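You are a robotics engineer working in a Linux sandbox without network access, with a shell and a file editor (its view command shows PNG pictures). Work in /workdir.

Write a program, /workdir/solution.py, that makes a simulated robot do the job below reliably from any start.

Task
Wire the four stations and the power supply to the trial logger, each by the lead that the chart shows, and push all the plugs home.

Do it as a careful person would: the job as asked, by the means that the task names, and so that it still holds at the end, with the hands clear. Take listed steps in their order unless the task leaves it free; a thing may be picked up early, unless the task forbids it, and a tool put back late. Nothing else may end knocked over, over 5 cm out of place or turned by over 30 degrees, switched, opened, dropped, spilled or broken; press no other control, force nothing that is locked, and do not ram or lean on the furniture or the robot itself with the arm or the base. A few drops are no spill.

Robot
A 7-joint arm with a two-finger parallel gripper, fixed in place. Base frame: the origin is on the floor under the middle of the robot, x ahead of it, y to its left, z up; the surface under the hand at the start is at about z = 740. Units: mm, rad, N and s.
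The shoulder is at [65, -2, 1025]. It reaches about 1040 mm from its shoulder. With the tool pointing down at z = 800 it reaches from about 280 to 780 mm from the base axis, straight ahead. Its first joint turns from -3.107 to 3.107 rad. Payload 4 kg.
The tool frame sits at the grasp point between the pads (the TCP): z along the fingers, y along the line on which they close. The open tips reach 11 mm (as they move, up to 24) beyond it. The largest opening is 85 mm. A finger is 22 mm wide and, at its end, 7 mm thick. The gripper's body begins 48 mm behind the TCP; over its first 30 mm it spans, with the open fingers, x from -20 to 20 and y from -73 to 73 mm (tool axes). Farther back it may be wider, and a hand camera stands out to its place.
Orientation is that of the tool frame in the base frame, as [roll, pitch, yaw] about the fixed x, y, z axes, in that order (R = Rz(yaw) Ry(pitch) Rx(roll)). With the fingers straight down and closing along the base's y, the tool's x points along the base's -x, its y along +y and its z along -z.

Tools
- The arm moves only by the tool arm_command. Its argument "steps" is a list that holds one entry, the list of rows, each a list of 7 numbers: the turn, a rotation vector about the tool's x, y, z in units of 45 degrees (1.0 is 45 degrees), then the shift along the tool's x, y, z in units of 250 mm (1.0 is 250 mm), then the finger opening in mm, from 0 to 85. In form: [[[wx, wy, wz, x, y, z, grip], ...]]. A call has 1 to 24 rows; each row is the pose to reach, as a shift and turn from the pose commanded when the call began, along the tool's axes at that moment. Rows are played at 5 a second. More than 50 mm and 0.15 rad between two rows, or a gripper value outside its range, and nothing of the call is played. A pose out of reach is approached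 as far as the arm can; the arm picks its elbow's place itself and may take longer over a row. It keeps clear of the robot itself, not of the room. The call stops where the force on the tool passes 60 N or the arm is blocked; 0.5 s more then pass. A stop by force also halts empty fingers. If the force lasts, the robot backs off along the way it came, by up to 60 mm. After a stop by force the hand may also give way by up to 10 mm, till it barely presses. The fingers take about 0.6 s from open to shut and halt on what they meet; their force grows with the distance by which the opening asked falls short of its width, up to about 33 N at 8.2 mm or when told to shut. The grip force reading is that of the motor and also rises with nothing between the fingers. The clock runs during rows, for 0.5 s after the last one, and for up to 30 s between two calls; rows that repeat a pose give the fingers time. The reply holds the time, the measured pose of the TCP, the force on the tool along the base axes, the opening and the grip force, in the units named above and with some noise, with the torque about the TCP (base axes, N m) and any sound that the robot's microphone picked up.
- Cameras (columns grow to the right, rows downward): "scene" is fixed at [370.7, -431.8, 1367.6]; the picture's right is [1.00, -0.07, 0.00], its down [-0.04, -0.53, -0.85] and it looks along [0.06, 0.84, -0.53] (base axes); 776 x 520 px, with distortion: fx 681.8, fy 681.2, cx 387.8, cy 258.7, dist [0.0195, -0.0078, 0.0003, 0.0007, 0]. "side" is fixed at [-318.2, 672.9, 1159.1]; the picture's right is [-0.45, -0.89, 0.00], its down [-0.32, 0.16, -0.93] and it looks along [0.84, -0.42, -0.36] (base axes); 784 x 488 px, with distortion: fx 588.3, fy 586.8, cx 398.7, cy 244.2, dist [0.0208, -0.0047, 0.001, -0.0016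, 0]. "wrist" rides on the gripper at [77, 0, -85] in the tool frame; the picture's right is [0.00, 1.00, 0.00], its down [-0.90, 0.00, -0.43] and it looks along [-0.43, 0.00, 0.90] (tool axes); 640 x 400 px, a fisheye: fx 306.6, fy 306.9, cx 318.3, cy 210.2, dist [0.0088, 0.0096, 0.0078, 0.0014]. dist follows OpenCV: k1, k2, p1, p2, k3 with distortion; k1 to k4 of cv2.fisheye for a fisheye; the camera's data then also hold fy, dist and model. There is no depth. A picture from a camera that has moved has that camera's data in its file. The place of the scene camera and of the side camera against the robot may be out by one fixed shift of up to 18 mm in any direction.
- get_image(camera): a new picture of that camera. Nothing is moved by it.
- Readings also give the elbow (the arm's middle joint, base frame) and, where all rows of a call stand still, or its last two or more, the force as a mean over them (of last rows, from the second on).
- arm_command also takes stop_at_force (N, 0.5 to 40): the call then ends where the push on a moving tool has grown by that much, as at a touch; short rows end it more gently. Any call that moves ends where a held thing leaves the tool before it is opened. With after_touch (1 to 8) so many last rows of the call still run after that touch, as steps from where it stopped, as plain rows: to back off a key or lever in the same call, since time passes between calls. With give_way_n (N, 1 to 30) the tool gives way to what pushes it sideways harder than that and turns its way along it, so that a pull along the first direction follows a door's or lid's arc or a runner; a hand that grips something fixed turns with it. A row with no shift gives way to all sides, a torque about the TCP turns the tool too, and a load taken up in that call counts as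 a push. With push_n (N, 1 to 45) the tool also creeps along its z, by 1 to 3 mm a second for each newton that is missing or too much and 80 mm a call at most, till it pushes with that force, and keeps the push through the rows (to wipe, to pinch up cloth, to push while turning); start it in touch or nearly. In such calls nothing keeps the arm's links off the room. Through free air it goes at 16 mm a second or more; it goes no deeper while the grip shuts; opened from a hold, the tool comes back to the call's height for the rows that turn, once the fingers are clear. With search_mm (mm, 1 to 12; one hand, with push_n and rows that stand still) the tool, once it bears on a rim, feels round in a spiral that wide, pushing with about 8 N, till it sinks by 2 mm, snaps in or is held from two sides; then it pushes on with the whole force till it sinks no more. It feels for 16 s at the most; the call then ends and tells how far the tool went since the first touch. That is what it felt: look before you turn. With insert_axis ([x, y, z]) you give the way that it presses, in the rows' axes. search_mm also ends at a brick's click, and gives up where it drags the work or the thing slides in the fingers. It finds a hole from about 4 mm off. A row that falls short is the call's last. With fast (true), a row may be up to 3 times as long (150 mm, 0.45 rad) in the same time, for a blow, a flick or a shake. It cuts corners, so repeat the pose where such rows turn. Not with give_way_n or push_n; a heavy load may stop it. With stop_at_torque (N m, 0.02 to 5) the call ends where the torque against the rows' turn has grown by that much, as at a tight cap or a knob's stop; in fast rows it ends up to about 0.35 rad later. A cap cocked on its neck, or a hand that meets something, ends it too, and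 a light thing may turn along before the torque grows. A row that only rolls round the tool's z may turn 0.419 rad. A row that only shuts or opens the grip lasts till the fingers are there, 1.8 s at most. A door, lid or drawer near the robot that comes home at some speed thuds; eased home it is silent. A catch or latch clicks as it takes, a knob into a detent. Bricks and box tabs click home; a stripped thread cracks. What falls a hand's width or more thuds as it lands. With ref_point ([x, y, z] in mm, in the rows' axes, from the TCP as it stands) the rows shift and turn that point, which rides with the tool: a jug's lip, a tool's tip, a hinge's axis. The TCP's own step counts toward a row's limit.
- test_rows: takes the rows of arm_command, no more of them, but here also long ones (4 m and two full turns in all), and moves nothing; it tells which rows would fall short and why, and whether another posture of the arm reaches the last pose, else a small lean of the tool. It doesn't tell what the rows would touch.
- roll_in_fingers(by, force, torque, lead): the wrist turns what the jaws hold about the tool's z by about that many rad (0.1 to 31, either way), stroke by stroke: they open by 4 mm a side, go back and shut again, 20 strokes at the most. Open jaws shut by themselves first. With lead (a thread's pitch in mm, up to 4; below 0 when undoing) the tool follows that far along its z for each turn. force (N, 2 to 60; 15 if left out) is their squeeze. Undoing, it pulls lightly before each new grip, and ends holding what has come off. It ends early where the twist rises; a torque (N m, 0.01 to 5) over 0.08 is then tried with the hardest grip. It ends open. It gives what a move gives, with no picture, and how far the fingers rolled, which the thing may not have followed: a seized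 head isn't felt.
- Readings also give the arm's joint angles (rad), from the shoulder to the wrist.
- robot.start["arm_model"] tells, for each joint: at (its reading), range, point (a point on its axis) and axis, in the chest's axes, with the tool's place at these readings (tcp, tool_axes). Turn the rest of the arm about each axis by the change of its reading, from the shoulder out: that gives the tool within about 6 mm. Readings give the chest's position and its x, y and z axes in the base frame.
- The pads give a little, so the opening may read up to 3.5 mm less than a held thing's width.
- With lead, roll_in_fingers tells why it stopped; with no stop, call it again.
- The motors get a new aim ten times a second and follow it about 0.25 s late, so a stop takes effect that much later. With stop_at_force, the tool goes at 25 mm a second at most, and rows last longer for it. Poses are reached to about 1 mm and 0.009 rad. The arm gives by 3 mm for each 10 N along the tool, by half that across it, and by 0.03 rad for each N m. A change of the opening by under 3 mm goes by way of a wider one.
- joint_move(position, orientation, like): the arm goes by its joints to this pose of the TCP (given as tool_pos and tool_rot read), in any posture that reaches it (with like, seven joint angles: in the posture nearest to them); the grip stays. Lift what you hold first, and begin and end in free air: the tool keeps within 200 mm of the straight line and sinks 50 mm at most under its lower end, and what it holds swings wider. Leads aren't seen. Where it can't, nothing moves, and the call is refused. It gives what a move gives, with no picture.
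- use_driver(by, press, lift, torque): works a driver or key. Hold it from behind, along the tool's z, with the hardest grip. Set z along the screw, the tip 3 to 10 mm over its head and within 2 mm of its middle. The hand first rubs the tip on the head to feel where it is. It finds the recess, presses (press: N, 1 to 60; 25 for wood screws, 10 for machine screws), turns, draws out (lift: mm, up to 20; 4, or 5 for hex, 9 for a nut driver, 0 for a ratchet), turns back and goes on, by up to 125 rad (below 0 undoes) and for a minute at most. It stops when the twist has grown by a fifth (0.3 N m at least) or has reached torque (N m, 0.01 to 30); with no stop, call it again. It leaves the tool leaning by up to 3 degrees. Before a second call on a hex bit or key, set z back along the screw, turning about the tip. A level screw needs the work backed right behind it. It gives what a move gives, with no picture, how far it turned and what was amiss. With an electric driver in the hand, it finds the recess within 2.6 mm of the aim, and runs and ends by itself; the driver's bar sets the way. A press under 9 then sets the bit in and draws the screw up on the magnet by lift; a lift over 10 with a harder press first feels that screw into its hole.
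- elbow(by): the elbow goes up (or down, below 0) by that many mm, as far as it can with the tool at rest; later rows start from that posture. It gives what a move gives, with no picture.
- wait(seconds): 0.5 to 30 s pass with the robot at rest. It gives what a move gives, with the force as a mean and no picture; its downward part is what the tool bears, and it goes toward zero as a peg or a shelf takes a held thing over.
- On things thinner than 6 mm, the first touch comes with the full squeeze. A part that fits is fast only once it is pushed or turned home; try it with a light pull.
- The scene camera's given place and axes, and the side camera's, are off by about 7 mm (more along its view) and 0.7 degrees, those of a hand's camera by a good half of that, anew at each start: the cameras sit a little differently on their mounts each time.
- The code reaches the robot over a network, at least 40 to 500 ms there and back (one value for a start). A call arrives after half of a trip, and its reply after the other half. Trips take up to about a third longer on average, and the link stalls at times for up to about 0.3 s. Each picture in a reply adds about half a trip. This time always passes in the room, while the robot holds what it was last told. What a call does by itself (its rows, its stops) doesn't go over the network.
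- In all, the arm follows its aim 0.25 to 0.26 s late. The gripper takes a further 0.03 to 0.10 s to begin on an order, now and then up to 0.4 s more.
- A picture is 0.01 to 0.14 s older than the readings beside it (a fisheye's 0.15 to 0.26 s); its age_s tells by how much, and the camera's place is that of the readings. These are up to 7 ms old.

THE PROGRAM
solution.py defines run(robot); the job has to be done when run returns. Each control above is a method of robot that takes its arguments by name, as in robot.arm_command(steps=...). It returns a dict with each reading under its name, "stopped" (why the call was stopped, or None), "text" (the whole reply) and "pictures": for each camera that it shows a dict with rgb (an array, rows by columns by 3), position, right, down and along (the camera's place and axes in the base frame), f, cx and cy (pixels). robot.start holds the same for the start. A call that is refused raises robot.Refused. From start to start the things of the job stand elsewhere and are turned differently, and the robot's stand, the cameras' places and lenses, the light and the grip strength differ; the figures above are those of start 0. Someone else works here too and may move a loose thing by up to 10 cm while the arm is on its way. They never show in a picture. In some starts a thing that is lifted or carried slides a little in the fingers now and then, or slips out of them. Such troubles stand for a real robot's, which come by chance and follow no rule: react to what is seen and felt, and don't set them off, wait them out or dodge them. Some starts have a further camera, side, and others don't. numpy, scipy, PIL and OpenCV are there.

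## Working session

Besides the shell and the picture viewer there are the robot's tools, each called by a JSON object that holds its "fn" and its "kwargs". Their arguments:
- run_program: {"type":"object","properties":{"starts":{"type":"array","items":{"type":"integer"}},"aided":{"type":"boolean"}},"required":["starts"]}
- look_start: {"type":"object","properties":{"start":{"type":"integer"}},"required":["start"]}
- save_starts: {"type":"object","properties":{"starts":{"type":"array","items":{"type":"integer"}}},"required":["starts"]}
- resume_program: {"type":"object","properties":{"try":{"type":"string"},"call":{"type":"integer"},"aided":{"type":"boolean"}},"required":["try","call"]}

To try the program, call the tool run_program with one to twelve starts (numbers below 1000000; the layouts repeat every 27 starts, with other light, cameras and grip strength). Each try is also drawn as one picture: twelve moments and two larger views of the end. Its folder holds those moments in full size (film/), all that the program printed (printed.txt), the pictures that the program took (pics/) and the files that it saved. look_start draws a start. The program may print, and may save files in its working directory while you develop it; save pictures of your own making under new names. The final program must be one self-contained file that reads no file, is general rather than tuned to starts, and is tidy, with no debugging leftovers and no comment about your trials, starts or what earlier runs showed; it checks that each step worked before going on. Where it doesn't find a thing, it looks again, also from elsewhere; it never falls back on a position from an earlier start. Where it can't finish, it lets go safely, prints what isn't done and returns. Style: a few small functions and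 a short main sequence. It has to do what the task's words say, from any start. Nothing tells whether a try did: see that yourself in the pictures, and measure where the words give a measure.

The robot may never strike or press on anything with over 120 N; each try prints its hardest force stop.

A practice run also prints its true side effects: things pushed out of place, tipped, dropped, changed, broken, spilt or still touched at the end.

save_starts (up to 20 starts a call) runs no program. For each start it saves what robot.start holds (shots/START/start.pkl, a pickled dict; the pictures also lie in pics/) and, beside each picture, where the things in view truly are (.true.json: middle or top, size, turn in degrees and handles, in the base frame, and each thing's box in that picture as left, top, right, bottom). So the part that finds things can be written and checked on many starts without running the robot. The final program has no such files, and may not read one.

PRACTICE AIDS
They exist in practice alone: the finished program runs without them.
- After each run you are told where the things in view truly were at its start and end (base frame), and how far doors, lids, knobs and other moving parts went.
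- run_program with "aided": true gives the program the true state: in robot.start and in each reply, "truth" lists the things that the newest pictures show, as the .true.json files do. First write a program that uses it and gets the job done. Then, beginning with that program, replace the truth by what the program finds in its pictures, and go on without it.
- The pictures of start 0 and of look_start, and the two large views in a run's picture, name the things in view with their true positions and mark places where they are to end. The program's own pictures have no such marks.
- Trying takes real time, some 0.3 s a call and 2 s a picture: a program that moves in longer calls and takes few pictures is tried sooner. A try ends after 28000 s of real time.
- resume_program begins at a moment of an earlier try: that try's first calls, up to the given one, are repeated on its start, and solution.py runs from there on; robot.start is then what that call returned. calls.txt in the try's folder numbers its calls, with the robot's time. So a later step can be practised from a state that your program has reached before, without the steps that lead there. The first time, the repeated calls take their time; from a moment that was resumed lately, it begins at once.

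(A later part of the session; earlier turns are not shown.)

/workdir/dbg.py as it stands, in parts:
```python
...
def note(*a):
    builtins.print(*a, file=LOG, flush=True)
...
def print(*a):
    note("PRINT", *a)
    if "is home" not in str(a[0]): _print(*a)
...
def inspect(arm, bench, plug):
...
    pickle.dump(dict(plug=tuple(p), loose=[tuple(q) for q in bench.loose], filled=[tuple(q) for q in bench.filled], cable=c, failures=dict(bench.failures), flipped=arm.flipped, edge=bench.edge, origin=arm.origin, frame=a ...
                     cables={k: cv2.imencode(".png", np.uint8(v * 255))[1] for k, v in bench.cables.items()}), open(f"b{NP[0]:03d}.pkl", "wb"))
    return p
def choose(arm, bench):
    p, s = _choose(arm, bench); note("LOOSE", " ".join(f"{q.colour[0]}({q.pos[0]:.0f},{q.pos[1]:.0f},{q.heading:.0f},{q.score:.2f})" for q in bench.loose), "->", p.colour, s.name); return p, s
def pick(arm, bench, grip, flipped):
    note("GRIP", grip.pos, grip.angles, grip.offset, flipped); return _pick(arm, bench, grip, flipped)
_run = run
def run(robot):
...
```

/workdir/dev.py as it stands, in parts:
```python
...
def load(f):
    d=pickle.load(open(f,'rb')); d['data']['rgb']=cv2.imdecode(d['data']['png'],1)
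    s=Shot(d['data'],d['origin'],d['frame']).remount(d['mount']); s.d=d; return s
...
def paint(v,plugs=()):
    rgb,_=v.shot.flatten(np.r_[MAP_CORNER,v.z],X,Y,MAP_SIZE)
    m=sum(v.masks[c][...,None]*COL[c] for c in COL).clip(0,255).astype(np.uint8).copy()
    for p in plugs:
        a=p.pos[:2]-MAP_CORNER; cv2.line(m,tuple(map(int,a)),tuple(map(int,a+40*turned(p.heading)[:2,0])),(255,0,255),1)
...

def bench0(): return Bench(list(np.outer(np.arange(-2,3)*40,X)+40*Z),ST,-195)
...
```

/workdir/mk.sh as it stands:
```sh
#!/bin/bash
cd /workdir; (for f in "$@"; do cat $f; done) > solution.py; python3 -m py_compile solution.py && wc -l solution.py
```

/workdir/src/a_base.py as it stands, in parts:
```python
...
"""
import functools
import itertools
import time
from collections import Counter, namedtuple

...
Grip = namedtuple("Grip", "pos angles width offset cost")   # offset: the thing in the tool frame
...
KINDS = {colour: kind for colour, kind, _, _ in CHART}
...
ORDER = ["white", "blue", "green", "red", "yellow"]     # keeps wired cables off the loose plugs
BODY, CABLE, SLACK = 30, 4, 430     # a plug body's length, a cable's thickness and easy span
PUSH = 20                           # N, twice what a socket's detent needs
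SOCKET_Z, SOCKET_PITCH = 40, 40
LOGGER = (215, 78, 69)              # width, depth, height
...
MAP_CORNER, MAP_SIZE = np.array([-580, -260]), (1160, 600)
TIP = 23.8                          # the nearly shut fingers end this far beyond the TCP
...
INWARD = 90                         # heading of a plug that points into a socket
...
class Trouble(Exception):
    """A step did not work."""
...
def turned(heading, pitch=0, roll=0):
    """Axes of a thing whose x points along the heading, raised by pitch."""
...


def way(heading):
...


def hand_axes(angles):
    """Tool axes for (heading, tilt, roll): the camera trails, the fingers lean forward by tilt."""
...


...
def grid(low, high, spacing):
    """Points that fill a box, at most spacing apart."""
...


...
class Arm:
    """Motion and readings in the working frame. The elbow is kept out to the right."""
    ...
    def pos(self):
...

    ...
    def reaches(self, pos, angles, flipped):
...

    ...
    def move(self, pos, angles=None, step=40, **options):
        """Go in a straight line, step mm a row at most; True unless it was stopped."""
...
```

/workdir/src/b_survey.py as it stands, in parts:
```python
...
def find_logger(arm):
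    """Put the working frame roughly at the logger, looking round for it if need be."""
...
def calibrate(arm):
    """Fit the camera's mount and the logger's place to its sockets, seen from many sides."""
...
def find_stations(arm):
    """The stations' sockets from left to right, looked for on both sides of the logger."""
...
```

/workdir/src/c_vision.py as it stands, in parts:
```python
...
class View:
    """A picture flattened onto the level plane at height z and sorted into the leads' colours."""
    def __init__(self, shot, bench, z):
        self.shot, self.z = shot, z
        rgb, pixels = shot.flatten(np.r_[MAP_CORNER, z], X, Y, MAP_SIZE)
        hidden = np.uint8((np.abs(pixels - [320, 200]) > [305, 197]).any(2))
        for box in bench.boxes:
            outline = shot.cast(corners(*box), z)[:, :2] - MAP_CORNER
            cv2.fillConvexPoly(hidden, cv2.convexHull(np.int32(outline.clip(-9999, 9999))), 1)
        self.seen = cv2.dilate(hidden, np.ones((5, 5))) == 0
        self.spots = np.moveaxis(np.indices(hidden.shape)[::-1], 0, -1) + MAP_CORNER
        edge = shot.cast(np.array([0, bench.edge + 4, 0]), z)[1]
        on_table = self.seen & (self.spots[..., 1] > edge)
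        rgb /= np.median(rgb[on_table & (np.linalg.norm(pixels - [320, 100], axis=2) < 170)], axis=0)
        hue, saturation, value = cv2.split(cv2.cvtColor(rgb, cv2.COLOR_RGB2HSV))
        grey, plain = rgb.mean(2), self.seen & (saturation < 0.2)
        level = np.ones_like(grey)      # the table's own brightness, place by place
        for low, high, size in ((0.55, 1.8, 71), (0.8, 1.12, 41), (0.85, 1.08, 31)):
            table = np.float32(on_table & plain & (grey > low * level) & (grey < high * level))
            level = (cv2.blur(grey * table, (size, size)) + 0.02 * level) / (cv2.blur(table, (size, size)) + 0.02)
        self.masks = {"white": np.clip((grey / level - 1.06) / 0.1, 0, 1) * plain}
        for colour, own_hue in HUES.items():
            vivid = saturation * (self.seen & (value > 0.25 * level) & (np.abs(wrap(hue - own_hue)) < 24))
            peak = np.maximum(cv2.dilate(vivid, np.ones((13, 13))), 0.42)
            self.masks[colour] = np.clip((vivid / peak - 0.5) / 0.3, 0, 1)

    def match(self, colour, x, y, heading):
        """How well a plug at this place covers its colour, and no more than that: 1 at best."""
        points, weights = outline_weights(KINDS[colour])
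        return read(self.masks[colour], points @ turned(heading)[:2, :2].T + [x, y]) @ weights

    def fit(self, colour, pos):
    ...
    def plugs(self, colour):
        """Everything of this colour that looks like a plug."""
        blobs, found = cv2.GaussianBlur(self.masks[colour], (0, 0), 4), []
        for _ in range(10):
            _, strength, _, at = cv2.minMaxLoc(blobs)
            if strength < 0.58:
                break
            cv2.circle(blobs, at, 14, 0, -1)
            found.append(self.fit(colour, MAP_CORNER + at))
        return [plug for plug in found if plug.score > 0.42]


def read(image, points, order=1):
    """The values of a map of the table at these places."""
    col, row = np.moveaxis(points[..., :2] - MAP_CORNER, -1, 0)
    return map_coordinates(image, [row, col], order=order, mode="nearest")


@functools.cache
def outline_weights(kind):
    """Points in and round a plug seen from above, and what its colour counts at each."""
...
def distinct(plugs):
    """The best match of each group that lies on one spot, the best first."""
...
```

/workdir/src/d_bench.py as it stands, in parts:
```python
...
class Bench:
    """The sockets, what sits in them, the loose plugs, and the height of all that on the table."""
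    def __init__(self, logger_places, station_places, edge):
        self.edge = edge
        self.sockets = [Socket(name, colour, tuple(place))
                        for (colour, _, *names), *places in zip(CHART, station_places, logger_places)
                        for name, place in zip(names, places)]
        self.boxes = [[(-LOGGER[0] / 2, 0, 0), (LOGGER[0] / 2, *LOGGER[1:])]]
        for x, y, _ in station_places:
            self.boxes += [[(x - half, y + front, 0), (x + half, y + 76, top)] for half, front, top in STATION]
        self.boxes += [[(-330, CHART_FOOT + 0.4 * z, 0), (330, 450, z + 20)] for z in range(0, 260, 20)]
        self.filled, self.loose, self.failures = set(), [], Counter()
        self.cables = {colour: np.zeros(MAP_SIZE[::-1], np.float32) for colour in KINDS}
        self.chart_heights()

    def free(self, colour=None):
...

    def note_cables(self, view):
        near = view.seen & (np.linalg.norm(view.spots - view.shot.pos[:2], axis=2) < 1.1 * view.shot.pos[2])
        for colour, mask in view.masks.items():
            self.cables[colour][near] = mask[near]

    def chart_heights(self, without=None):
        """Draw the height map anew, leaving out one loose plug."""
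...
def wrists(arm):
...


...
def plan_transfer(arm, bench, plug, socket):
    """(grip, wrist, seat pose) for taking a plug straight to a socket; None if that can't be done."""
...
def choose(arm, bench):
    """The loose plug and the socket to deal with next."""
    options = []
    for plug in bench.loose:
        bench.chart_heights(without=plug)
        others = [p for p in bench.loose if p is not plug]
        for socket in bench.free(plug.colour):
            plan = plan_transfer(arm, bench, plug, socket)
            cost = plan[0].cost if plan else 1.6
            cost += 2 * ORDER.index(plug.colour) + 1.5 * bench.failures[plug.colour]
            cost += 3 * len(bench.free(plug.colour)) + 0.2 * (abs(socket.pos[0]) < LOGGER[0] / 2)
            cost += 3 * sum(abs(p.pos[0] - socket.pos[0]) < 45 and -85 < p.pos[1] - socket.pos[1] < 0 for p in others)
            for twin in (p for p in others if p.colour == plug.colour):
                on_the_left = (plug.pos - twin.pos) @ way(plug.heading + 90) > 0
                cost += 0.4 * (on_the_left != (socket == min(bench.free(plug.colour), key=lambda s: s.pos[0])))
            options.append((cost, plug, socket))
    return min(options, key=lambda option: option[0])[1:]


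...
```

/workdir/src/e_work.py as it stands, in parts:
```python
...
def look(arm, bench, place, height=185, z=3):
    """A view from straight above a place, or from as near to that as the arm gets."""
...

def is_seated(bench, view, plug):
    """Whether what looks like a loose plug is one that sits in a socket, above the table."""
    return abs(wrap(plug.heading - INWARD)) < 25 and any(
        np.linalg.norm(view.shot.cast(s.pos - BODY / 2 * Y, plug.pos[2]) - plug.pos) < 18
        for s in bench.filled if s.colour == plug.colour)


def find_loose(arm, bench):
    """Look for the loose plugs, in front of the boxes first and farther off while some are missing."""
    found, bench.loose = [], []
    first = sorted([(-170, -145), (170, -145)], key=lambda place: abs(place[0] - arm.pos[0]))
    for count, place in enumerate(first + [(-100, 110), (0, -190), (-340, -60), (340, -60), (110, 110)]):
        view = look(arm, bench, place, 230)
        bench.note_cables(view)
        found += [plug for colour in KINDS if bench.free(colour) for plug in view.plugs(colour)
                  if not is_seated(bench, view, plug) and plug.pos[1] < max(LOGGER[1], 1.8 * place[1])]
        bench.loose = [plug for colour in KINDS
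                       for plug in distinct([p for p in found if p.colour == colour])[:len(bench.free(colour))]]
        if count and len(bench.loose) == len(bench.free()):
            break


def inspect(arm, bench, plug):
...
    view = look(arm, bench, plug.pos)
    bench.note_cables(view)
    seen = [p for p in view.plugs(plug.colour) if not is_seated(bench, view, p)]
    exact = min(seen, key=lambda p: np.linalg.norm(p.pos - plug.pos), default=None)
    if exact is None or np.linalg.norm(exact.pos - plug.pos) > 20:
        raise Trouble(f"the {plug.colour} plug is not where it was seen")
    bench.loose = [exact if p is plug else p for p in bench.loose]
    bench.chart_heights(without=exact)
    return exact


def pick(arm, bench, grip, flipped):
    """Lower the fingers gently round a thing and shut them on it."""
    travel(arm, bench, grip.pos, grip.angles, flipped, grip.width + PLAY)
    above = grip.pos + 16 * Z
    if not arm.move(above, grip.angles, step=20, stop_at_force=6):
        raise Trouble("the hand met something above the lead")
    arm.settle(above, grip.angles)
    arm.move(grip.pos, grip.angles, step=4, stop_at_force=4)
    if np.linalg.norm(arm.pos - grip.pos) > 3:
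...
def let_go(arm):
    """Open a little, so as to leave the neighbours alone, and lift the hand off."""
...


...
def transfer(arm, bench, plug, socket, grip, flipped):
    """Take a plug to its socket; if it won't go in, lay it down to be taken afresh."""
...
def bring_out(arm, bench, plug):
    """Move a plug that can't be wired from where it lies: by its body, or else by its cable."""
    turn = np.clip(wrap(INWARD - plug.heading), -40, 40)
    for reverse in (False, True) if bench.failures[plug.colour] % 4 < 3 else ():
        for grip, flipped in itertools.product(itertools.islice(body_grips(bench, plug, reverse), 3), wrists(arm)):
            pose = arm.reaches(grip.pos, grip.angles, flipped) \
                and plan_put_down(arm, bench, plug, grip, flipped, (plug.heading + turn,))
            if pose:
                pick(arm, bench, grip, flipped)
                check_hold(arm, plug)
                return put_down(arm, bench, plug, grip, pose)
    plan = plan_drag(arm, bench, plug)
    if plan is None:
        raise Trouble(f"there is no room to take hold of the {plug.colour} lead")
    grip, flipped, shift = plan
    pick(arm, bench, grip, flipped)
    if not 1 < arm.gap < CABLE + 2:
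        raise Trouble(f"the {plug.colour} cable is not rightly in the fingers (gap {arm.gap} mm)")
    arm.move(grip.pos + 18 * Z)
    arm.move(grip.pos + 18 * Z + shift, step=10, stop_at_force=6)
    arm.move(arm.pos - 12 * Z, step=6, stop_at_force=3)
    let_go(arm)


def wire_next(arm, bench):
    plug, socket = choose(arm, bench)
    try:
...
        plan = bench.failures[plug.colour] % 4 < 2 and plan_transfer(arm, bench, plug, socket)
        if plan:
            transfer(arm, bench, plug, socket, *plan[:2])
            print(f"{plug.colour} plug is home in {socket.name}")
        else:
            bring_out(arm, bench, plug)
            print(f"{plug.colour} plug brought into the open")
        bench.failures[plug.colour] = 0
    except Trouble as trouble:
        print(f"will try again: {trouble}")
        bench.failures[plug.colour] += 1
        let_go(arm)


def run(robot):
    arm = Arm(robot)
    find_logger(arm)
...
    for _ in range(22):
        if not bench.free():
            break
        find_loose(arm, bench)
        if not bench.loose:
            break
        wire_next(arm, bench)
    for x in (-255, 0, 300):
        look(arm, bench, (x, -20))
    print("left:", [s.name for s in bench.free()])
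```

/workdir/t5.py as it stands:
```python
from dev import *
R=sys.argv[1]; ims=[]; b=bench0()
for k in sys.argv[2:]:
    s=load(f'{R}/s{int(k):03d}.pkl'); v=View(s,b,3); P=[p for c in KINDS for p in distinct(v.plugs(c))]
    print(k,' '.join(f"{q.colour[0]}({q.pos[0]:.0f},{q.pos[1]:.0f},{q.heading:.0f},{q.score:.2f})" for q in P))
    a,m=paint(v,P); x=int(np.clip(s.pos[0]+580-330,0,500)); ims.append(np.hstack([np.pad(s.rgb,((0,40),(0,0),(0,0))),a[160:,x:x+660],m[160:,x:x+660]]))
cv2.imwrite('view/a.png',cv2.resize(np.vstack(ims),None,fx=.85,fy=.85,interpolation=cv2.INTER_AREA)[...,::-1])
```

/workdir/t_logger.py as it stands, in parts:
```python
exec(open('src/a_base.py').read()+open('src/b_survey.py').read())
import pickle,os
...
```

View /workdir/view/a.png

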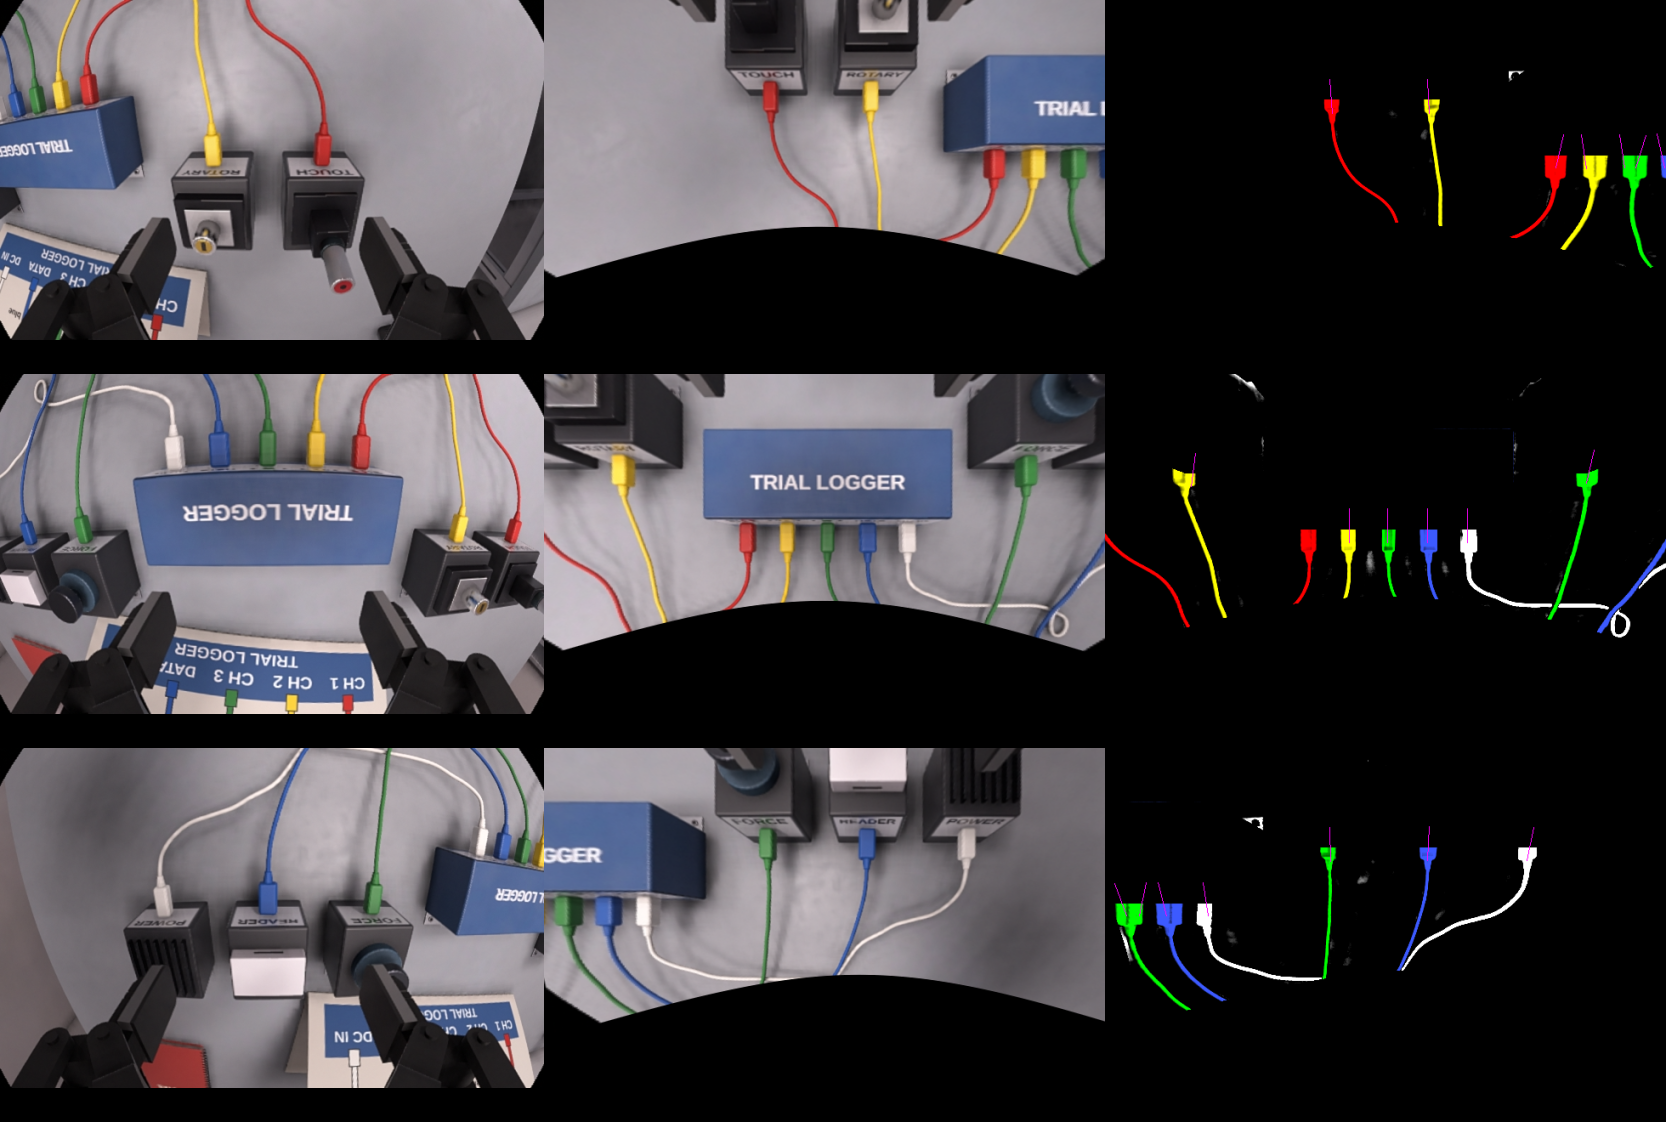

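```bash
cd /workdir; python3 - <<'E'
s=open('src/c_vision.py').read()
s=s.replace('''        for box in bench.boxes:''','''        seated = [np.add(s.pos, [(-10, -44, -9), (10, 0, 9)]) for s in bench.filled if z < SOCKET_Z]
        for box in bench.boxes + seated:''')
s=s.replace('''        points, weights = outline_weights(KINDS[colour])
        return read(self.masks[colour], points @ turned(heading)[:2, :2].T + [x, y]) @ weights
''','''        kind, axes = KINDS[colour], way(np.array([heading, heading + 90]))[:, :2]
        points, weights = outline_weights(kind)
        slant = np.abs(axes @ ([x, y] - self.shot.pos[:2])) / self.shot.pos[2]
        stretch = 1 + 0.7 * slant * kind.height / [BODY, kind.width]    # its sides show too
        return read(self.masks[colour], points * stretch @ axes + [x, y]) @ weights
''')
s=s.replace('''plug.score > 0.42]
''','''plug.score > 0.42]

    def standing_out(self, socket):
        """How far the socket's plug is from home, by its rear end; None if there is no plug."""
        patch = socket.pos + grid((-14, -70, 0), (14, -16, 0), 0.5)
        widths = read(self.masks[socket.colour], patch).reshape(57, -1).sum(0) / 2
        wide = np.convolve(widths > (widths.max() + 9) / 2, np.ones(9), "valid") == 9
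        return 70 - np.argmax(wide) / 2 - BODY if widths.max() > 11 and wide.any() else None
''')
open('src/c_vision.py','w').write(s)

s=open('src/d_bench.py').read()
s=s.replace('''        self.filled, self.loose, self.failures = set(), [], Counter()
''','''        self.filled, self.loose, self.failed = set(), [], []
''')
s=s.replace('''    def note_cables(''','''    def failures(self, plug):
        """How often it has been tried in vain to deal with a plug at this spot."""
        return sum(p.colour == plug.colour and np.linalg.norm(p.pos - plug.pos) < 20 for p in self.failed)

    def note_cables(''')
s=s.replace('bench.failures[plug.colour]','bench.failures(plug)')
s=s.replace('cost += 2 * ORDER.index(plug.colour) + 1.5 * bench.failures(plug)','cost += 2 * ORDER.index(plug.colour) + 2.5 * bench.failures(plug) + 8 * max(0.6 - plug.score, 0)')
open('src/d_bench.py','w').write(s)
s=open('src/a_base.py').read().replace('import Counter, namedtuple','import namedtuple'); open('src/a_base.py','w').write(s)

s=open('src/e_work.py').read()
a=s.index('def is_seated'); b=s.index('def pick(')
s=s[:a]+'''def find_loose(arm, bench):
    """Look for the loose plugs, in front of the boxes first and farther off while some are missing."""
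    found = []
    first = sorted([(-170, -145), (170, -145)], key=lambda place: abs(place[0] - arm.pos[0]))
    for count, place in enumerate(first + [(-100, 110), (0, -200), (-340, -50), (340, -50), (110, 110)]):
        view = look(arm, bench, place, 230)
        bench.note_cables(view)
        found += [plug._replace(score=plug.score - 0.1 * bench.failures(plug))
                  for colour in KINDS if bench.free(colour) for plug in view.plugs(colour)
                  if plug.pos[1] < max(LOGGER[1], 1.8 * place[1])]
        bench.loose = [plug for colour in KINDS
                       for plug in distinct([p for p in found if p.colour == colour])[:len(bench.free(colour))]]
        sure = sum(plug.score + 0.05 * bench.failures(plug) > 0.55 for plug in bench.loose)
        if count and (sure == len(bench.free()) or sure >= 3):
            break
    return bench.loose


def inspect(arm, bench, plug):
    """Look at a plug from straight above, for its exact place and what lies round it."""
    for _ in range(3):
        view = look(arm, bench, plug.pos)
        bench.note_cables(view)
        exact = max(distinct(view.plugs(plug.colour)), default=None,
                    key=lambda p: p.score - np.linalg.norm(p.pos - plug.pos) / 60)
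        if exact is None or np.linalg.norm(exact.pos - plug.pos) > 120:
            break
        bench.loose = [exact] + [p for p in bench.loose if p is not plug and np.linalg.norm(p.pos - exact.pos) > 13]
        if np.linalg.norm(exact.pos - plug.pos) < 15:
            bench.chart_heights(without=exact)
            return exact
        plug = exact
    raise Trouble(f"the {plug.colour} plug is not where it was seen")


'''+s[b:]
s=s.replace('bench.failures[plug.colour] % 4','bench.failures(plug) % 4')
a=s.index('def wire_next')
s=s[:a]+'''def wire_next(arm, bench):
    """Wire one loose plug, or else bring it to where it can be wired from."""
    plug, socket = choose(arm, bench)
    try:
        plug = inspect(arm, bench, plug)
        plan = bench.failures(plug) % 4 < 2 and plan_transfer(arm, bench, plug, socket)
        if plan:
            transfer(arm, bench, plug, socket, *plan[:2])
            print(f"{plug.colour} plug is home in {socket.name}")
        else:
            bench.failed.append(plug)       # counts against this spot if the plug stays there
            bring_out(arm, bench, plug)
            print(f"{plug.colour} plug brought into the open")
    except Trouble as trouble:
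        print(f"will try again: {trouble}")
        bench.failed.append(plug)
        let_go(arm)


def push_again(arm, bench, socket, out):
    """Take hold of a plug that stands out of its socket and push it home."""
    kind = KINDS[socket.colour]
    point = socket.pos - (BODY / 2 + out) * Y
    for tilt, flipped in itertools.product((15, 22, 29), wrists(arm)):
        offset = np.array([-4, 0, TIP - 4])
        grip = Grip(point - hand_axes((INWARD, tilt, 0)) @ offset, np.array([INWARD, tilt, 0]), kind.width, offset, 0)
        if arm.reaches(grip.pos + out * Y, grip.angles, flipped):
            pick(arm, bench, grip, flipped)
            arm.move(arm.pos + (out + 10) * Y, step=3, stop_at_force=PUSH)
            return let_go(arm)


def check_sockets(arm, bench):
    """Look at every socket from above; True if each has its plug, and all of them are home."""
    places = sorted(bench.sockets, key=lambda s: s.pos[0])
    groups = [[s for s in places if np.sign(int(s.pos[0] / (LOGGER[0] / 2))) == side] for side in (-1, 0, 1)]
    home = True
    for group in groups:
        view = look(arm, bench, np.mean([s.pos for s in group], axis=0) - BODY * Y, z=SOCKET_Z)
        for socket in group:
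            out = view.standing_out(socket)
            if out is None or out > KINDS[socket.colour].pin + 4:
                bench.filled.discard(socket)
                home = False
                continue
            bench.filled.add(socket)
            if out > 3:
                print(f"the plug in {socket.name} stands out by {out:.0f} mm")
                bench.filled.discard(socket)
                bench.chart_heights()
                bench.filled.add(socket)
                home = False
                with contextlib.suppress(Trouble):
                    push_again(arm, bench, socket, out)
    return home


def wire_all(arm, bench):
    checks = 0
    for _ in range(45):
        if bench.free() and find_loose(arm, bench):
            wire_next(arm, bench)
        elif check_sockets(arm, bench):
            return
        elif (checks := checks + 1) == 4:
            break
    raise Trouble("not wired or not home: " + (", ".join(s.name for s in bench.free()) or "see above"))


def run(robot):
    arm = Arm(robot)
    try:
        find_logger(arm)
        bench = Bench(calibrate(arm), find_stations(arm), find_edge(arm))
        wire_all(arm, bench)
        print("All ten plugs are home.")
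    except (Trouble, robot.Refused) as trouble:
        print(f"NOT DONE: {trouble}")
        let_go(arm)
'''
open('src/e_work.py','w').write(s)
s=open('src/a_base.py').read().replace('import functools','import contextlib\nimport functools'); open('src/a_base.py','w').write(s)
s=open('dbg.py').read().replace('failures=dict(bench.failures)','failed=[tuple(q) for q in bench.failed]')
s=s.replace('_run = run','''_out = View.standing_out
def standing_out(v, s):
    o = _out(v, s); note("OUT", s.name, o); return o
View.standing_out = standing_out
_edge = find_edge
def find_edge(arm):
    e = _edge(arm); note("EDGE", e, arm.origin, arm.mount); return e
_run = run''')
open('dbg.py','w').write(s)
E
cat > t6.py <<'E'
from dev import *
b=bench0()
for f in sys.argv[1:]:
    s=load(f); v=View(s,b,40)
    print(s.pos,[(k.name,v.standing_out(k)) for k in b.sockets if abs(k.pos[0]-s.pos[0])<115])
E
python3 t6.py runs/009_start0/s04[345].pkl; python3 t5.py runs/009_start0 10 11 12 31 40 | cut -c1-300;./mk.sh src/*.py dbg.py
```

```text
[-257.1  -25.9  263.2] [('TOUCH', np.float64(-1.0)), ('ROTARY', np.float64(-8.0))]
[ -2.2 -23.9 262.4] [('CH 1', np.float64(-2.0)), ('CH 2', np.float64(-2.0)), ('CH 3', np.float64(-7.5)), ('DATA', np.float64(-1.0)), ('DC IN', np.float64(-1.0))]
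[297.3 -25.8 263.1] [('FORCE', None), ('READER', np.float64(-1.5)), ('POWER', np.float64(-1.0))]
10 r(-71,-73,-3,0.83) r(-68,-38,-2,0.83) y(-187,30,-7,0.86) y(-193,-6,-7,0.80) g(-72,-148,6,0.84) g(-76,-112,7,0.77) b(53,-168,176,0.82) b(55,-131,176,0.80) w(183,-14,-164,0.75) w(170,21,-165,0.69)
11 r(-74,-73,-4,0.74) r(-71,-37,-3,0.74) y(-196,-5,-8,0.71) y(-190,31,-7,0.69) g(-76,-147,6,0.73) g(-80,-111,6,0.69) b(49,-167,177,0.86) b(51,-131,177,0.85) w(175,-13,-165,0.74) w(162,21,-165,0.73)
12 r(-70,-37,-5,0.76) r(-73,-73,-5,0.73) r(551,321,-90,0.54) r(513,310,-144,0.45) g(-80,-108,10,0.50) w(174,-16,-161,0.92) w(162,19,-162,0.89)
31 r(-130,-41,5,0.83) y(-187,30,-7,0.87) y(-193,-6,-7,0.82) g(25,-24,90,0.42) b(74,-23,92,0.46) w(123,-6,86,0.53)
40 r(-68,-23,80,0.46) y(-216,28,67,0.81) y(-23,-23,81,0.47) g(25,-24,90,0.44) b(74,-23,92,0.46) w(123,-7,85,0.53)
1020 solution.py
```

```bash
cd /workdir; cat > t7.py <<'E'
from dev import *
b=bench0(); rows=[[],[]]
for f in sys.argv[1:]:
    s=load(f); v=View(s,b,40); a,m=paint(v); a=a[::-1]; m=m[::-1]
    for k in b.sockets:
        if abs(k.pos[0]-s.pos[0])<115:
            x,y=(np.array(k.pos[:2])-MAP_CORNER).astype(int)
            for r,im in zip(rows,(a,m)): r.append(cv2.resize(im[y-60:y+5,x-16:x+16][::-1],None,fx=5,fy=5,interpolation=cv2.INTER_NEAREST))
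cv2.imwrite('view/a.png',np.vstack([np.hstack(r) for r in rows])[...,::-1])
E
python3 t7.py runs/009_start0/s04[345].pkl
```

```text
(no output)
```

View /workdir/view/a.png

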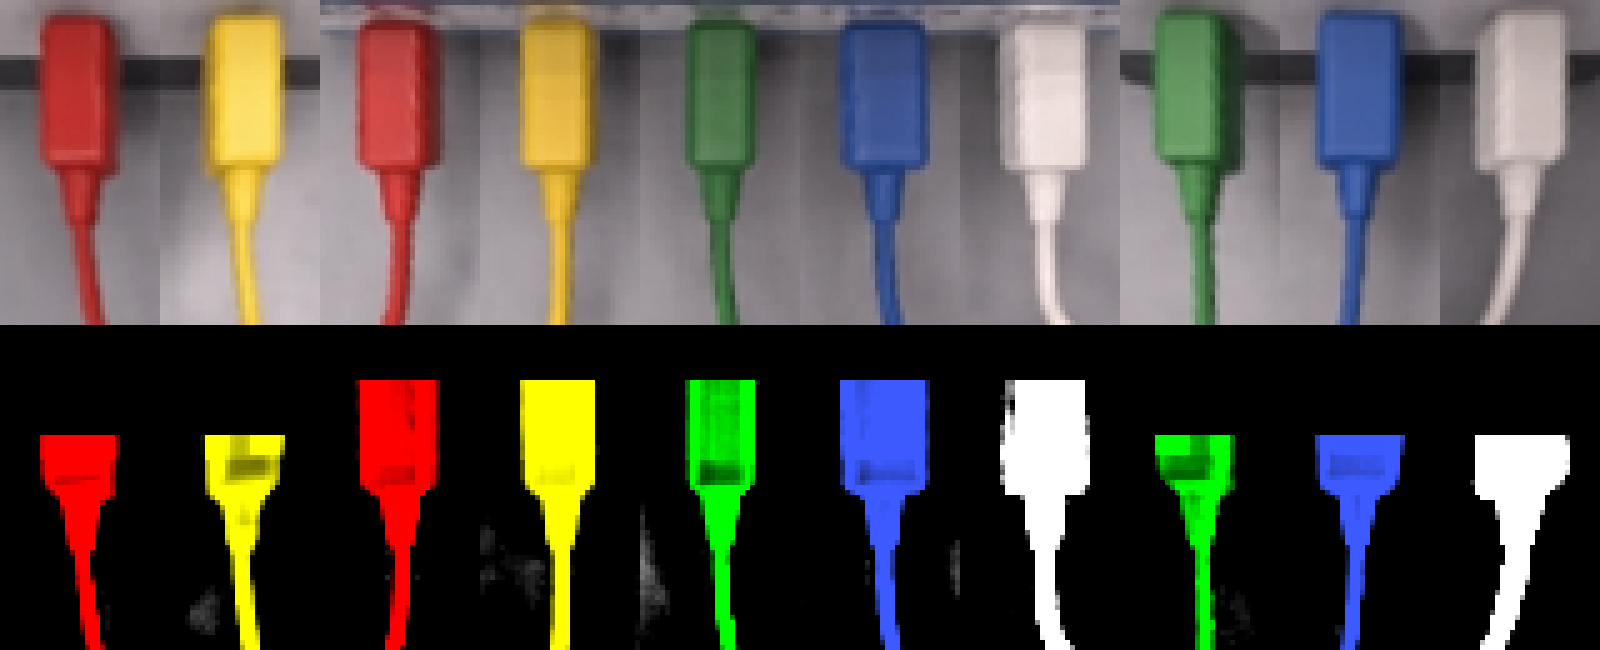

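```bash
cd /workdir; python3 - <<'E'
s=open('src/c_vision.py').read()
s=s.replace('''np.maximum(cv2.dilate(vivid, np.ones((13, 13))), 0.42)''','''cv2.dilate(cv2.blur(vivid, (5, 5)), np.ones((13, 13))).clip(0.42, 0.75)''').replace('(vivid / peak - 0.5) / 0.3','(vivid / peak - 0.48) / 0.22')
open('src/c_vision.py','w').write(s)
s=open('src/e_work.py').read()
a=s.index('def push_again'); b=s.index('def wire_all')
s=s[:a]+'''def push_again(arm, bench, socket, out):
    """Take hold of a plug that stands out of its socket and push it home."""
    point, offset = socket.pos - (BODY / 2 + out) * Y, np.array([-4, 0, TIP - 4])
    for tilt, flipped in itertools.product((15, 22, 29), wrists(arm)):
        angles = np.array([INWARD, tilt, 0])
        grip = Grip(point - hand_axes(angles) @ offset, angles, KINDS[socket.colour].width, offset, 0)
        if arm.reaches(grip.pos + out * Y, angles, flipped):
            with contextlib.suppress(Trouble):
                pick(arm, bench, grip, flipped)
                arm.move(arm.pos + (out + 10) * Y, step=3, stop_at_force=PUSH)
            return let_go(arm)


def check_sockets(arm, bench):
    """Look at every socket from above and push in what stands out; True if all were home."""
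    outs = {}
    for side in (1, 0, -1):
        group = [s for s in bench.sockets if np.sign(int(s.pos[0] / (LOGGER[0] / 2))) == side]
        view = look(arm, bench, np.mean([s.pos for s in group], axis=0) - BODY * Y, z=SOCKET_Z)
        outs |= {s: view.standing_out(s) for s in group}
    bench.filled = {s for s, out in outs.items() if out < KINDS[s.colour].pin + 4}
    bench.chart_heights()
    usual = np.clip(np.median(list(outs.values())), -2, 2)
    proud = [s for s in bench.filled if outs[s] > usual + 2.2]
    for socket in proud:
        print(f"the plug in {socket.name} stands out by {outs[socket] - usual:.0f} mm")
        push_again(arm, bench, socket, outs[socket] - usual)
    return not proud and not bench.free()


'''+s[b:]
open('src/e_work.py','w').write(s)
s=open('src/c_vision.py').read()
s=s.replace('by its rear end; None if there is no plug','by its rear end; infinite if there is none').replace('wide.any() else None','wide.any() else np.inf')
open('src/c_vision.py','w').write(s)
E
python3 t6.py runs/009_start0/s04[345].pkl; python3 t5.py runs/009_start0 10 11 12  | cut -c1-300;./mk.sh src/*.py dbg.py
```

```text
[-257.1  -25.9  263.2] [('TOUCH', np.float64(-0.5)), ('ROTARY', np.float64(-0.5))]
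[ -2.2 -23.9 262.4] [('CH 1', np.float64(-1.5)), ('CH 2', np.float64(-1.5)), ('CH 3', np.float64(-2.0)), ('DATA', np.float64(-1.0)), ('DC IN', np.float64(-1.0))]
[297.3 -25.8 263.1] [('FORCE', np.float64(-2.0)), ('READER', np.float64(-1.5)), ('POWER', np.float64(-1.0))]
10 r(-68,-38,-3,0.88) r(-71,-73,-2,0.88) y(-187,29,-7,0.91) y(-193,-6,-8,0.91) g(-72,-148,6,0.91) g(-76,-112,7,0.88) b(52,-167,176,0.84) b(54,-131,176,0.83) w(183,-14,-164,0.75) w(170,21,-165,0.69)
11 r(-73,-73,-4,0.80) r(-70,-37,-3,0.79) y(-196,-5,-8,0.79) y(-190,31,-8,0.74) g(-75,-147,6,0.79) g(-79,-111,6,0.75) b(49,-166,177,0.91) b(51,-131,176,0.90) w(175,-13,-165,0.74) w(162,21,-165,0.73)
12 r(-70,-37,-5,0.81) r(-73,-73,-6,0.78) r(552,320,-89,0.49) r(513,311,-145,0.47) g(-78,-110,7,0.53) w(174,-16,-161,0.92) w(162,19,-162,0.89)
1012 solution.py
```

{"fn": "run_program", "kwargs": {"starts": [17,7,19,3], "aided": true}}

```text
start 17: the program ran to its end; ended at 487 s after 241 calls; force stops 0; side effects: none; picture: runs/010_start17/film.png
truly, at the start (base frame, mm): red lead middle [334.0, 405.0, 743.0]; red plug middle [427.0, 281.0, 747.0], turned -144.0 degrees; red plug middle [458.0, 300.0, 747.0], turned -137.0 degrees; yellow lead middle [319.0, 533.0, 742.0]; yellow plug middle [419.0, 409.0, 747.0], turned -135.0 degrees; yellow plug middle [444.0, 435.0, 747.0], turned -135.0 degrees; green lead middle [290.0, 395.0, 743.0]; green plug middle [354.0, 243.0, 747.0], turned -150.0 degrees; green plug middle [380.0, 270.0, 747.0], turned -156.0 degrees; blue lead middle [575.0, 24.0, 743.0]; blue plug middle [468.0, 122.0, 746.0], turned 40.0 degrees; blue plug middle [490.0, 150.0, 746.0], turned 36.0 degrees; white lead middle [620.0, 36.0, 743.0]; white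 plug middle [539.0, 161.0, 747.0], turned 33.0 degrees; white plug middle [571.0, 175.0, 747.0], turned 26.0 degrees
truly, at the end (base frame, mm): red lead middle [321.0, 339.0, 757.0]; red plug middle [491.0, 322.0, 780.0], turned -45.0 degrees; red plug middle [380.0, 528.0, 780.0], turned -45.0 degrees; yellow lead middle [365.0, 287.0, 758.0]; yellow plug middle [520.0, 293.0, 780.0], turned -45.0 degrees; yellow plug middle [450.0, 457.0, 780.0], turned -45.0 degrees; green lead middle [547.0, 108.0, 758.0]; green plug middle [737.0, 171.0, 780.0], turned -45.0 degrees; green plug middle [548.0, 265.0, 780.0], turned -45.0 degrees; blue lead middle [663.0, 86.0, 766.0]; blue plug middle [569.0, 229.0, 780.0], turned -43.0 degrees; blue plug middle [800.0, 93.0, 781.0], turned -46.0 degrees; white lead middle [680.0, 24.0, 758.0]; white plug middle [597.0, 201.0, 780.0], turned -44.0 degrees; white plug middle [871.0, 22.0, 780.0], turned -45.0 degrees; wiring chart middle [765.0, 549.0, 873.0], turned -61.0 degrees
All ten plugs are home.

start 7: the program ran to its end; ended at 379 s after 195 calls; force stops 0; side effects: none; picture: runs/010_start7/film.png
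truly, at the start (base frame, mm): red lead middle [395.0, 323.0, 742.0]; red plug middle [504.0, 207.0, 747.0], turned -130.0 degrees; red plug middle [528.0, 235.0, 747.0], turned -130.0 degrees; yellow lead middle [519.0, 398.0, 742.0]; yellow plug middle [626.0, 379.0, 747.0], turned -147.0 degrees; yellow plug middle [656.0, 399.0, 747.0], turned -147.0 degrees; green lead middle [304.0, 288.0, 742.0]; green plug middle [421.0, 180.0, 747.0], turned -126.0 degrees; green plug middle [442.0, 209.0, 747.0], turned -126.0 degrees; blue lead middle [690.0, -42.0, 743.0]; blue plug middle [555.0, 37.0, 746.0], turned 56.0 degrees; blue plug middle [586.0, 51.0, 746.0], turned 57.0 degrees; white lead middle [680.0, 24.0, 743.0]; white plug middle [581.0, 139.0, 747.0], turned 37.0 degrees; white plug middle [613.0, 152.0, 747.0], turned 36.0 degrees
truly, at the end (base frame, mm): red lead middle [356.0, 304.0, 757.0]; red plug middle [527.0, 286.0, 780.0], turned -45.0 degrees; red plug middle [415.0, 493.0, 780.0], turned -45.0 degrees; yellow lead middle [519.0, 398.0, 742.0]; yellow plug middle [626.0, 379.0, 747.0], turned -147.0 degrees; yellow plug middle [656.0, 399.0, 747.0], turned -147.0 degrees; green lead middle [593.0, 63.0, 758.0]; green plug middle [772.0, 136.0, 780.0], turned -45.0 degrees; green plug middle [583.0, 230.0, 780.0], turned -45.0 degrees; blue lead middle [676.0, 19.0, 760.0]; blue plug middle [604.0, 194.0, 780.0], turned -44.0 degrees; blue plug middle [834.0, 56.0, 780.0], turned -45.0 degrees; white lead middle [712.0, 24.0, 763.0]; white plug middle [906.0, -13.0, 780.0], turned -47.0 degrees; white plug middle [633.0, 166.0, 780.0], turned -44.0 degrees; wiring chart middle [810.0, 503.0, 873.0], turned -44.0 degrees
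Traceback (most recent call last):
  File "solution.py", line 1010, in run
    _run(Spy(robot))
    ~~~~^^^^^^^^^^^^
  File "solution.py", line 939, in run
    wire_all(arm, bench)
    ~~~~~~~~^^^^^^^^^^^^
  File "solution.py", line 926, in wire_all
    wire_next(arm, bench)
    ~~~~~~~~~^^^^^^^^^^^^
  File "solution.py", line 877, in wire_next
    plug = inspect(arm, bench, plug)
  File "solution.py", line 992, in inspect
    p = _inspect(arm, bench, plug); c = trace(bench.cables[p.colour], p); note("INSPECT", p.colour, p.pos, round(p.heading), round(p.score, 2), "cable", len(c), "err", truth_err(arm, p))
  File "solution.py", line 758, in inspect
    view = look(arm, bench, plug.pos)
  File "solution.py", line 733, in look
    travel(arm, bench, pos, angles, sides[0], 85)
                                    ~~~~~^^^
IndexError: list index out of range

start 19: the program ran to its end; ended at 582 s after 261 calls; force stops 0; side effects: none; picture: runs/010_start19/film.png
truly, at the start (base frame, mm): red lead middle [276.0, 544.0, 742.0]; red plug middle [370.0, 415.0, 747.0], turned -138.0 degrees; red plug middle [396.0, 440.0, 747.0], turned -138.0 degrees; yellow lead middle [390.0, 479.0, 744.0]; yellow plug middle [462.0, 342.0, 747.0], turned -115.0 degrees; yellow plug middle [477.0, 375.0, 747.0], turned -115.0 degrees; green lead middle [196.0, 475.0, 742.0]; green plug middle [310.0, 363.0, 747.0], turned -128.0 degrees; green plug middle [332.0, 391.0, 747.0], turned -128.0 degrees; blue lead middle [625.0, 105.0, 744.0]; blue plug middle [489.0, 179.0, 746.0], turned 57.0 degrees; blue plug middle [519.0, 197.0, 747.0], turned 61.0 degrees; white lead middle [590.0, 97.0, 743.0]; white plug middle [554.0, 240.0, 747.0], turned 13.0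 degrees; white plug middle [591.0, 246.0, 747.0], turned 13.0 degrees
truly, at the end (base frame, mm): red lead middle [283.0, 443.0, 757.0]; red plug middle [456.0, 428.0, 780.0], turned -45.0 degrees; red plug middle [340.0, 630.0, 780.0], turned -45.0 degrees; yellow lead middle [356.0, 575.0, 764.0]; yellow plug middle [407.0, 441.0, 747.0], turned -138.0 degrees; yellow plug middle [427.0, 450.0, 747.0], turned -123.0 degrees; green lead middle [551.0, 193.0, 760.0]; green plug middle [701.0, 277.0, 780.0], turned -45.0 degrees; green plug middle [513.0, 371.0, 780.0], turned -45.0 degrees; blue lead middle [571.0, 166.0, 758.0]; blue plug middle [533.0, 335.0, 781.0], turned -44.0 degrees; blue plug middle [765.0, 199.0, 780.0], turned -45.0 degrees; white lead middle [624.0, 128.0, 758.0]; white plug middle [562.0, 307.0, 780.0], turned -44.0 degrees; white plug middle [835.0, 129.0, 780.0], turned -45.0 degrees
will try again: the blue plug is not rightly in the fingers (gap 0.0 mm)
will try again: the blue plug is not rightly in the fingers (gap 0.0 mm)
will try again: the blue plug is not rightly in the fingers (gap 0.2 mm)
will try again: the fingers did not get down beside the lead
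Traceback (most recent call last):
  File "solution.py", line 1010, in run
    _run(Spy(robot))
    ~~~~^^^^^^^^^^^^
  File "solution.py", line 939, in run
    wire_all(arm, bench)
    ~~~~~~~~^^^^^^^^^^^^
  File "solution.py", line 925, in wire_all
    if bench.free() and find_loose(arm, bench):
                        ~~~~~~~~~~^^^^^^^^^^^^
  File "solution.py", line 742, in find_loose
    view = look(arm, bench, place, 230)
  File "solution.py", line 733, in look
    travel(arm, bench, pos, angles, sides[0], 85)
                                    ~~~~~^^^
IndexError: list index out of range

start 3: the program ran to its end; ended at 417 s after 180 calls; force stops 0; side effects: none; picture: runs/010_start3/film.png
truly, at the start (base frame, mm): red lead middle [335.0, 449.0, 753.0]; red plug middle [418.0, 313.0, 747.0], turned 145.0 degrees; red plug middle [446.0, 338.0, 747.0], turned 157.0 degrees; yellow lead middle [246.0, 539.0, 743.0]; yellow plug middle [359.0, 466.0, 747.0], turned -106.0 degrees; yellow plug middle [408.0, 472.0, 747.0], turned -119.0 degrees; green lead middle [307.0, 356.0, 742.0]; green plug middle [381.0, 214.0, 747.0], turned -147.0 degrees; green plug middle [409.0, 236.0, 747.0], turned -147.0 degrees; blue lead middle [628.0, -27.0, 742.0]; blue plug middle [537.0, 91.0, 746.0], turned 31.0 degrees; blue plug middle [568.0, 109.0, 746.0], turned 31.0 degrees; white lead middle [613.0, 114.0, 742.0]; white plug middle [476.0, 170.0, 747.0], turned 60.0 degrees; white plug middle [494.0, 201.0, 747.0], turned 60.0 degrees
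truly, at the end (base frame, mm): red lead middle [313.0, 421.0, 764.0]; red plug middle [344.0, 564.0, 780.0], turned -96.0 degrees; red plug middle [456.0, 357.0, 780.0], turned -45.0 degrees; yellow lead middle [249.0, 518.0, 743.0]; yellow plug middle [352.0, 393.0, 747.0], turned -120.0 degrees; yellow plug middle [408.0, 472.0, 747.0], turned -119.0 degrees; green lead middle [524.0, 133.0, 758.0]; green plug middle [701.0, 206.0, 780.0], turned -45.0 degrees; green plug middle [513.0, 300.0, 780.0], turned -45.0 degrees; blue lead middle [572.0, 95.0, 758.0]; blue plug middle [534.0, 265.0, 780.0], turned -45.0 degrees; blue plug middle [765.0, 128.0, 780.0], turned -45.0 degrees; white lead middle [613.0, 115.0, 742.0]; white plug middle [476.0, 170.0, 747.0], turned 60.0 degrees; white plug middle [495.0, 203.0, 747.0], turned 58.0 degrees; wiring chart middle [670.0, 551.0, 873.0], turned -45.0 degrees
will try again: the white plug is not where it was seen
will try again: the white plug is not where it was seen
will try again: the white plug is not where it was seen
Traceback (most recent call last):
  File "solution.py", line 1010, in run
    _run(Spy(robot))
    ~~~~^^^^^^^^^^^^
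  File "solution.py", line 939, in run
    wire_all(arm, bench)
    ~~~~~~~~^^^^^^^^^^^^
  File "solution.py", line 926, in wire_all
    wire_next(arm, bench)
    ~~~~~~~~~^^^^^^^^^^^^
  File "solution.py", line 877, in wire_next
    plug = inspect(arm, bench, plug)
  File "solution.py", line 992, in inspect
    p = _inspect(arm, bench, plug); c = trace(bench.cables[p.colour], p); note("INSPECT", p.colour, p.pos, round(p.heading), round(p.score, 2), "cable", len(c), "err", truth_err(arm, p))
  File "solution.py", line 758, in inspect
    view = look(arm, bench, plug.pos)
  File "solution.py", line 733, in look
    travel(arm, bench, pos, angles, sides[0], 85)
                                    ~~~~~^^^
IndexError: list index out of range
```

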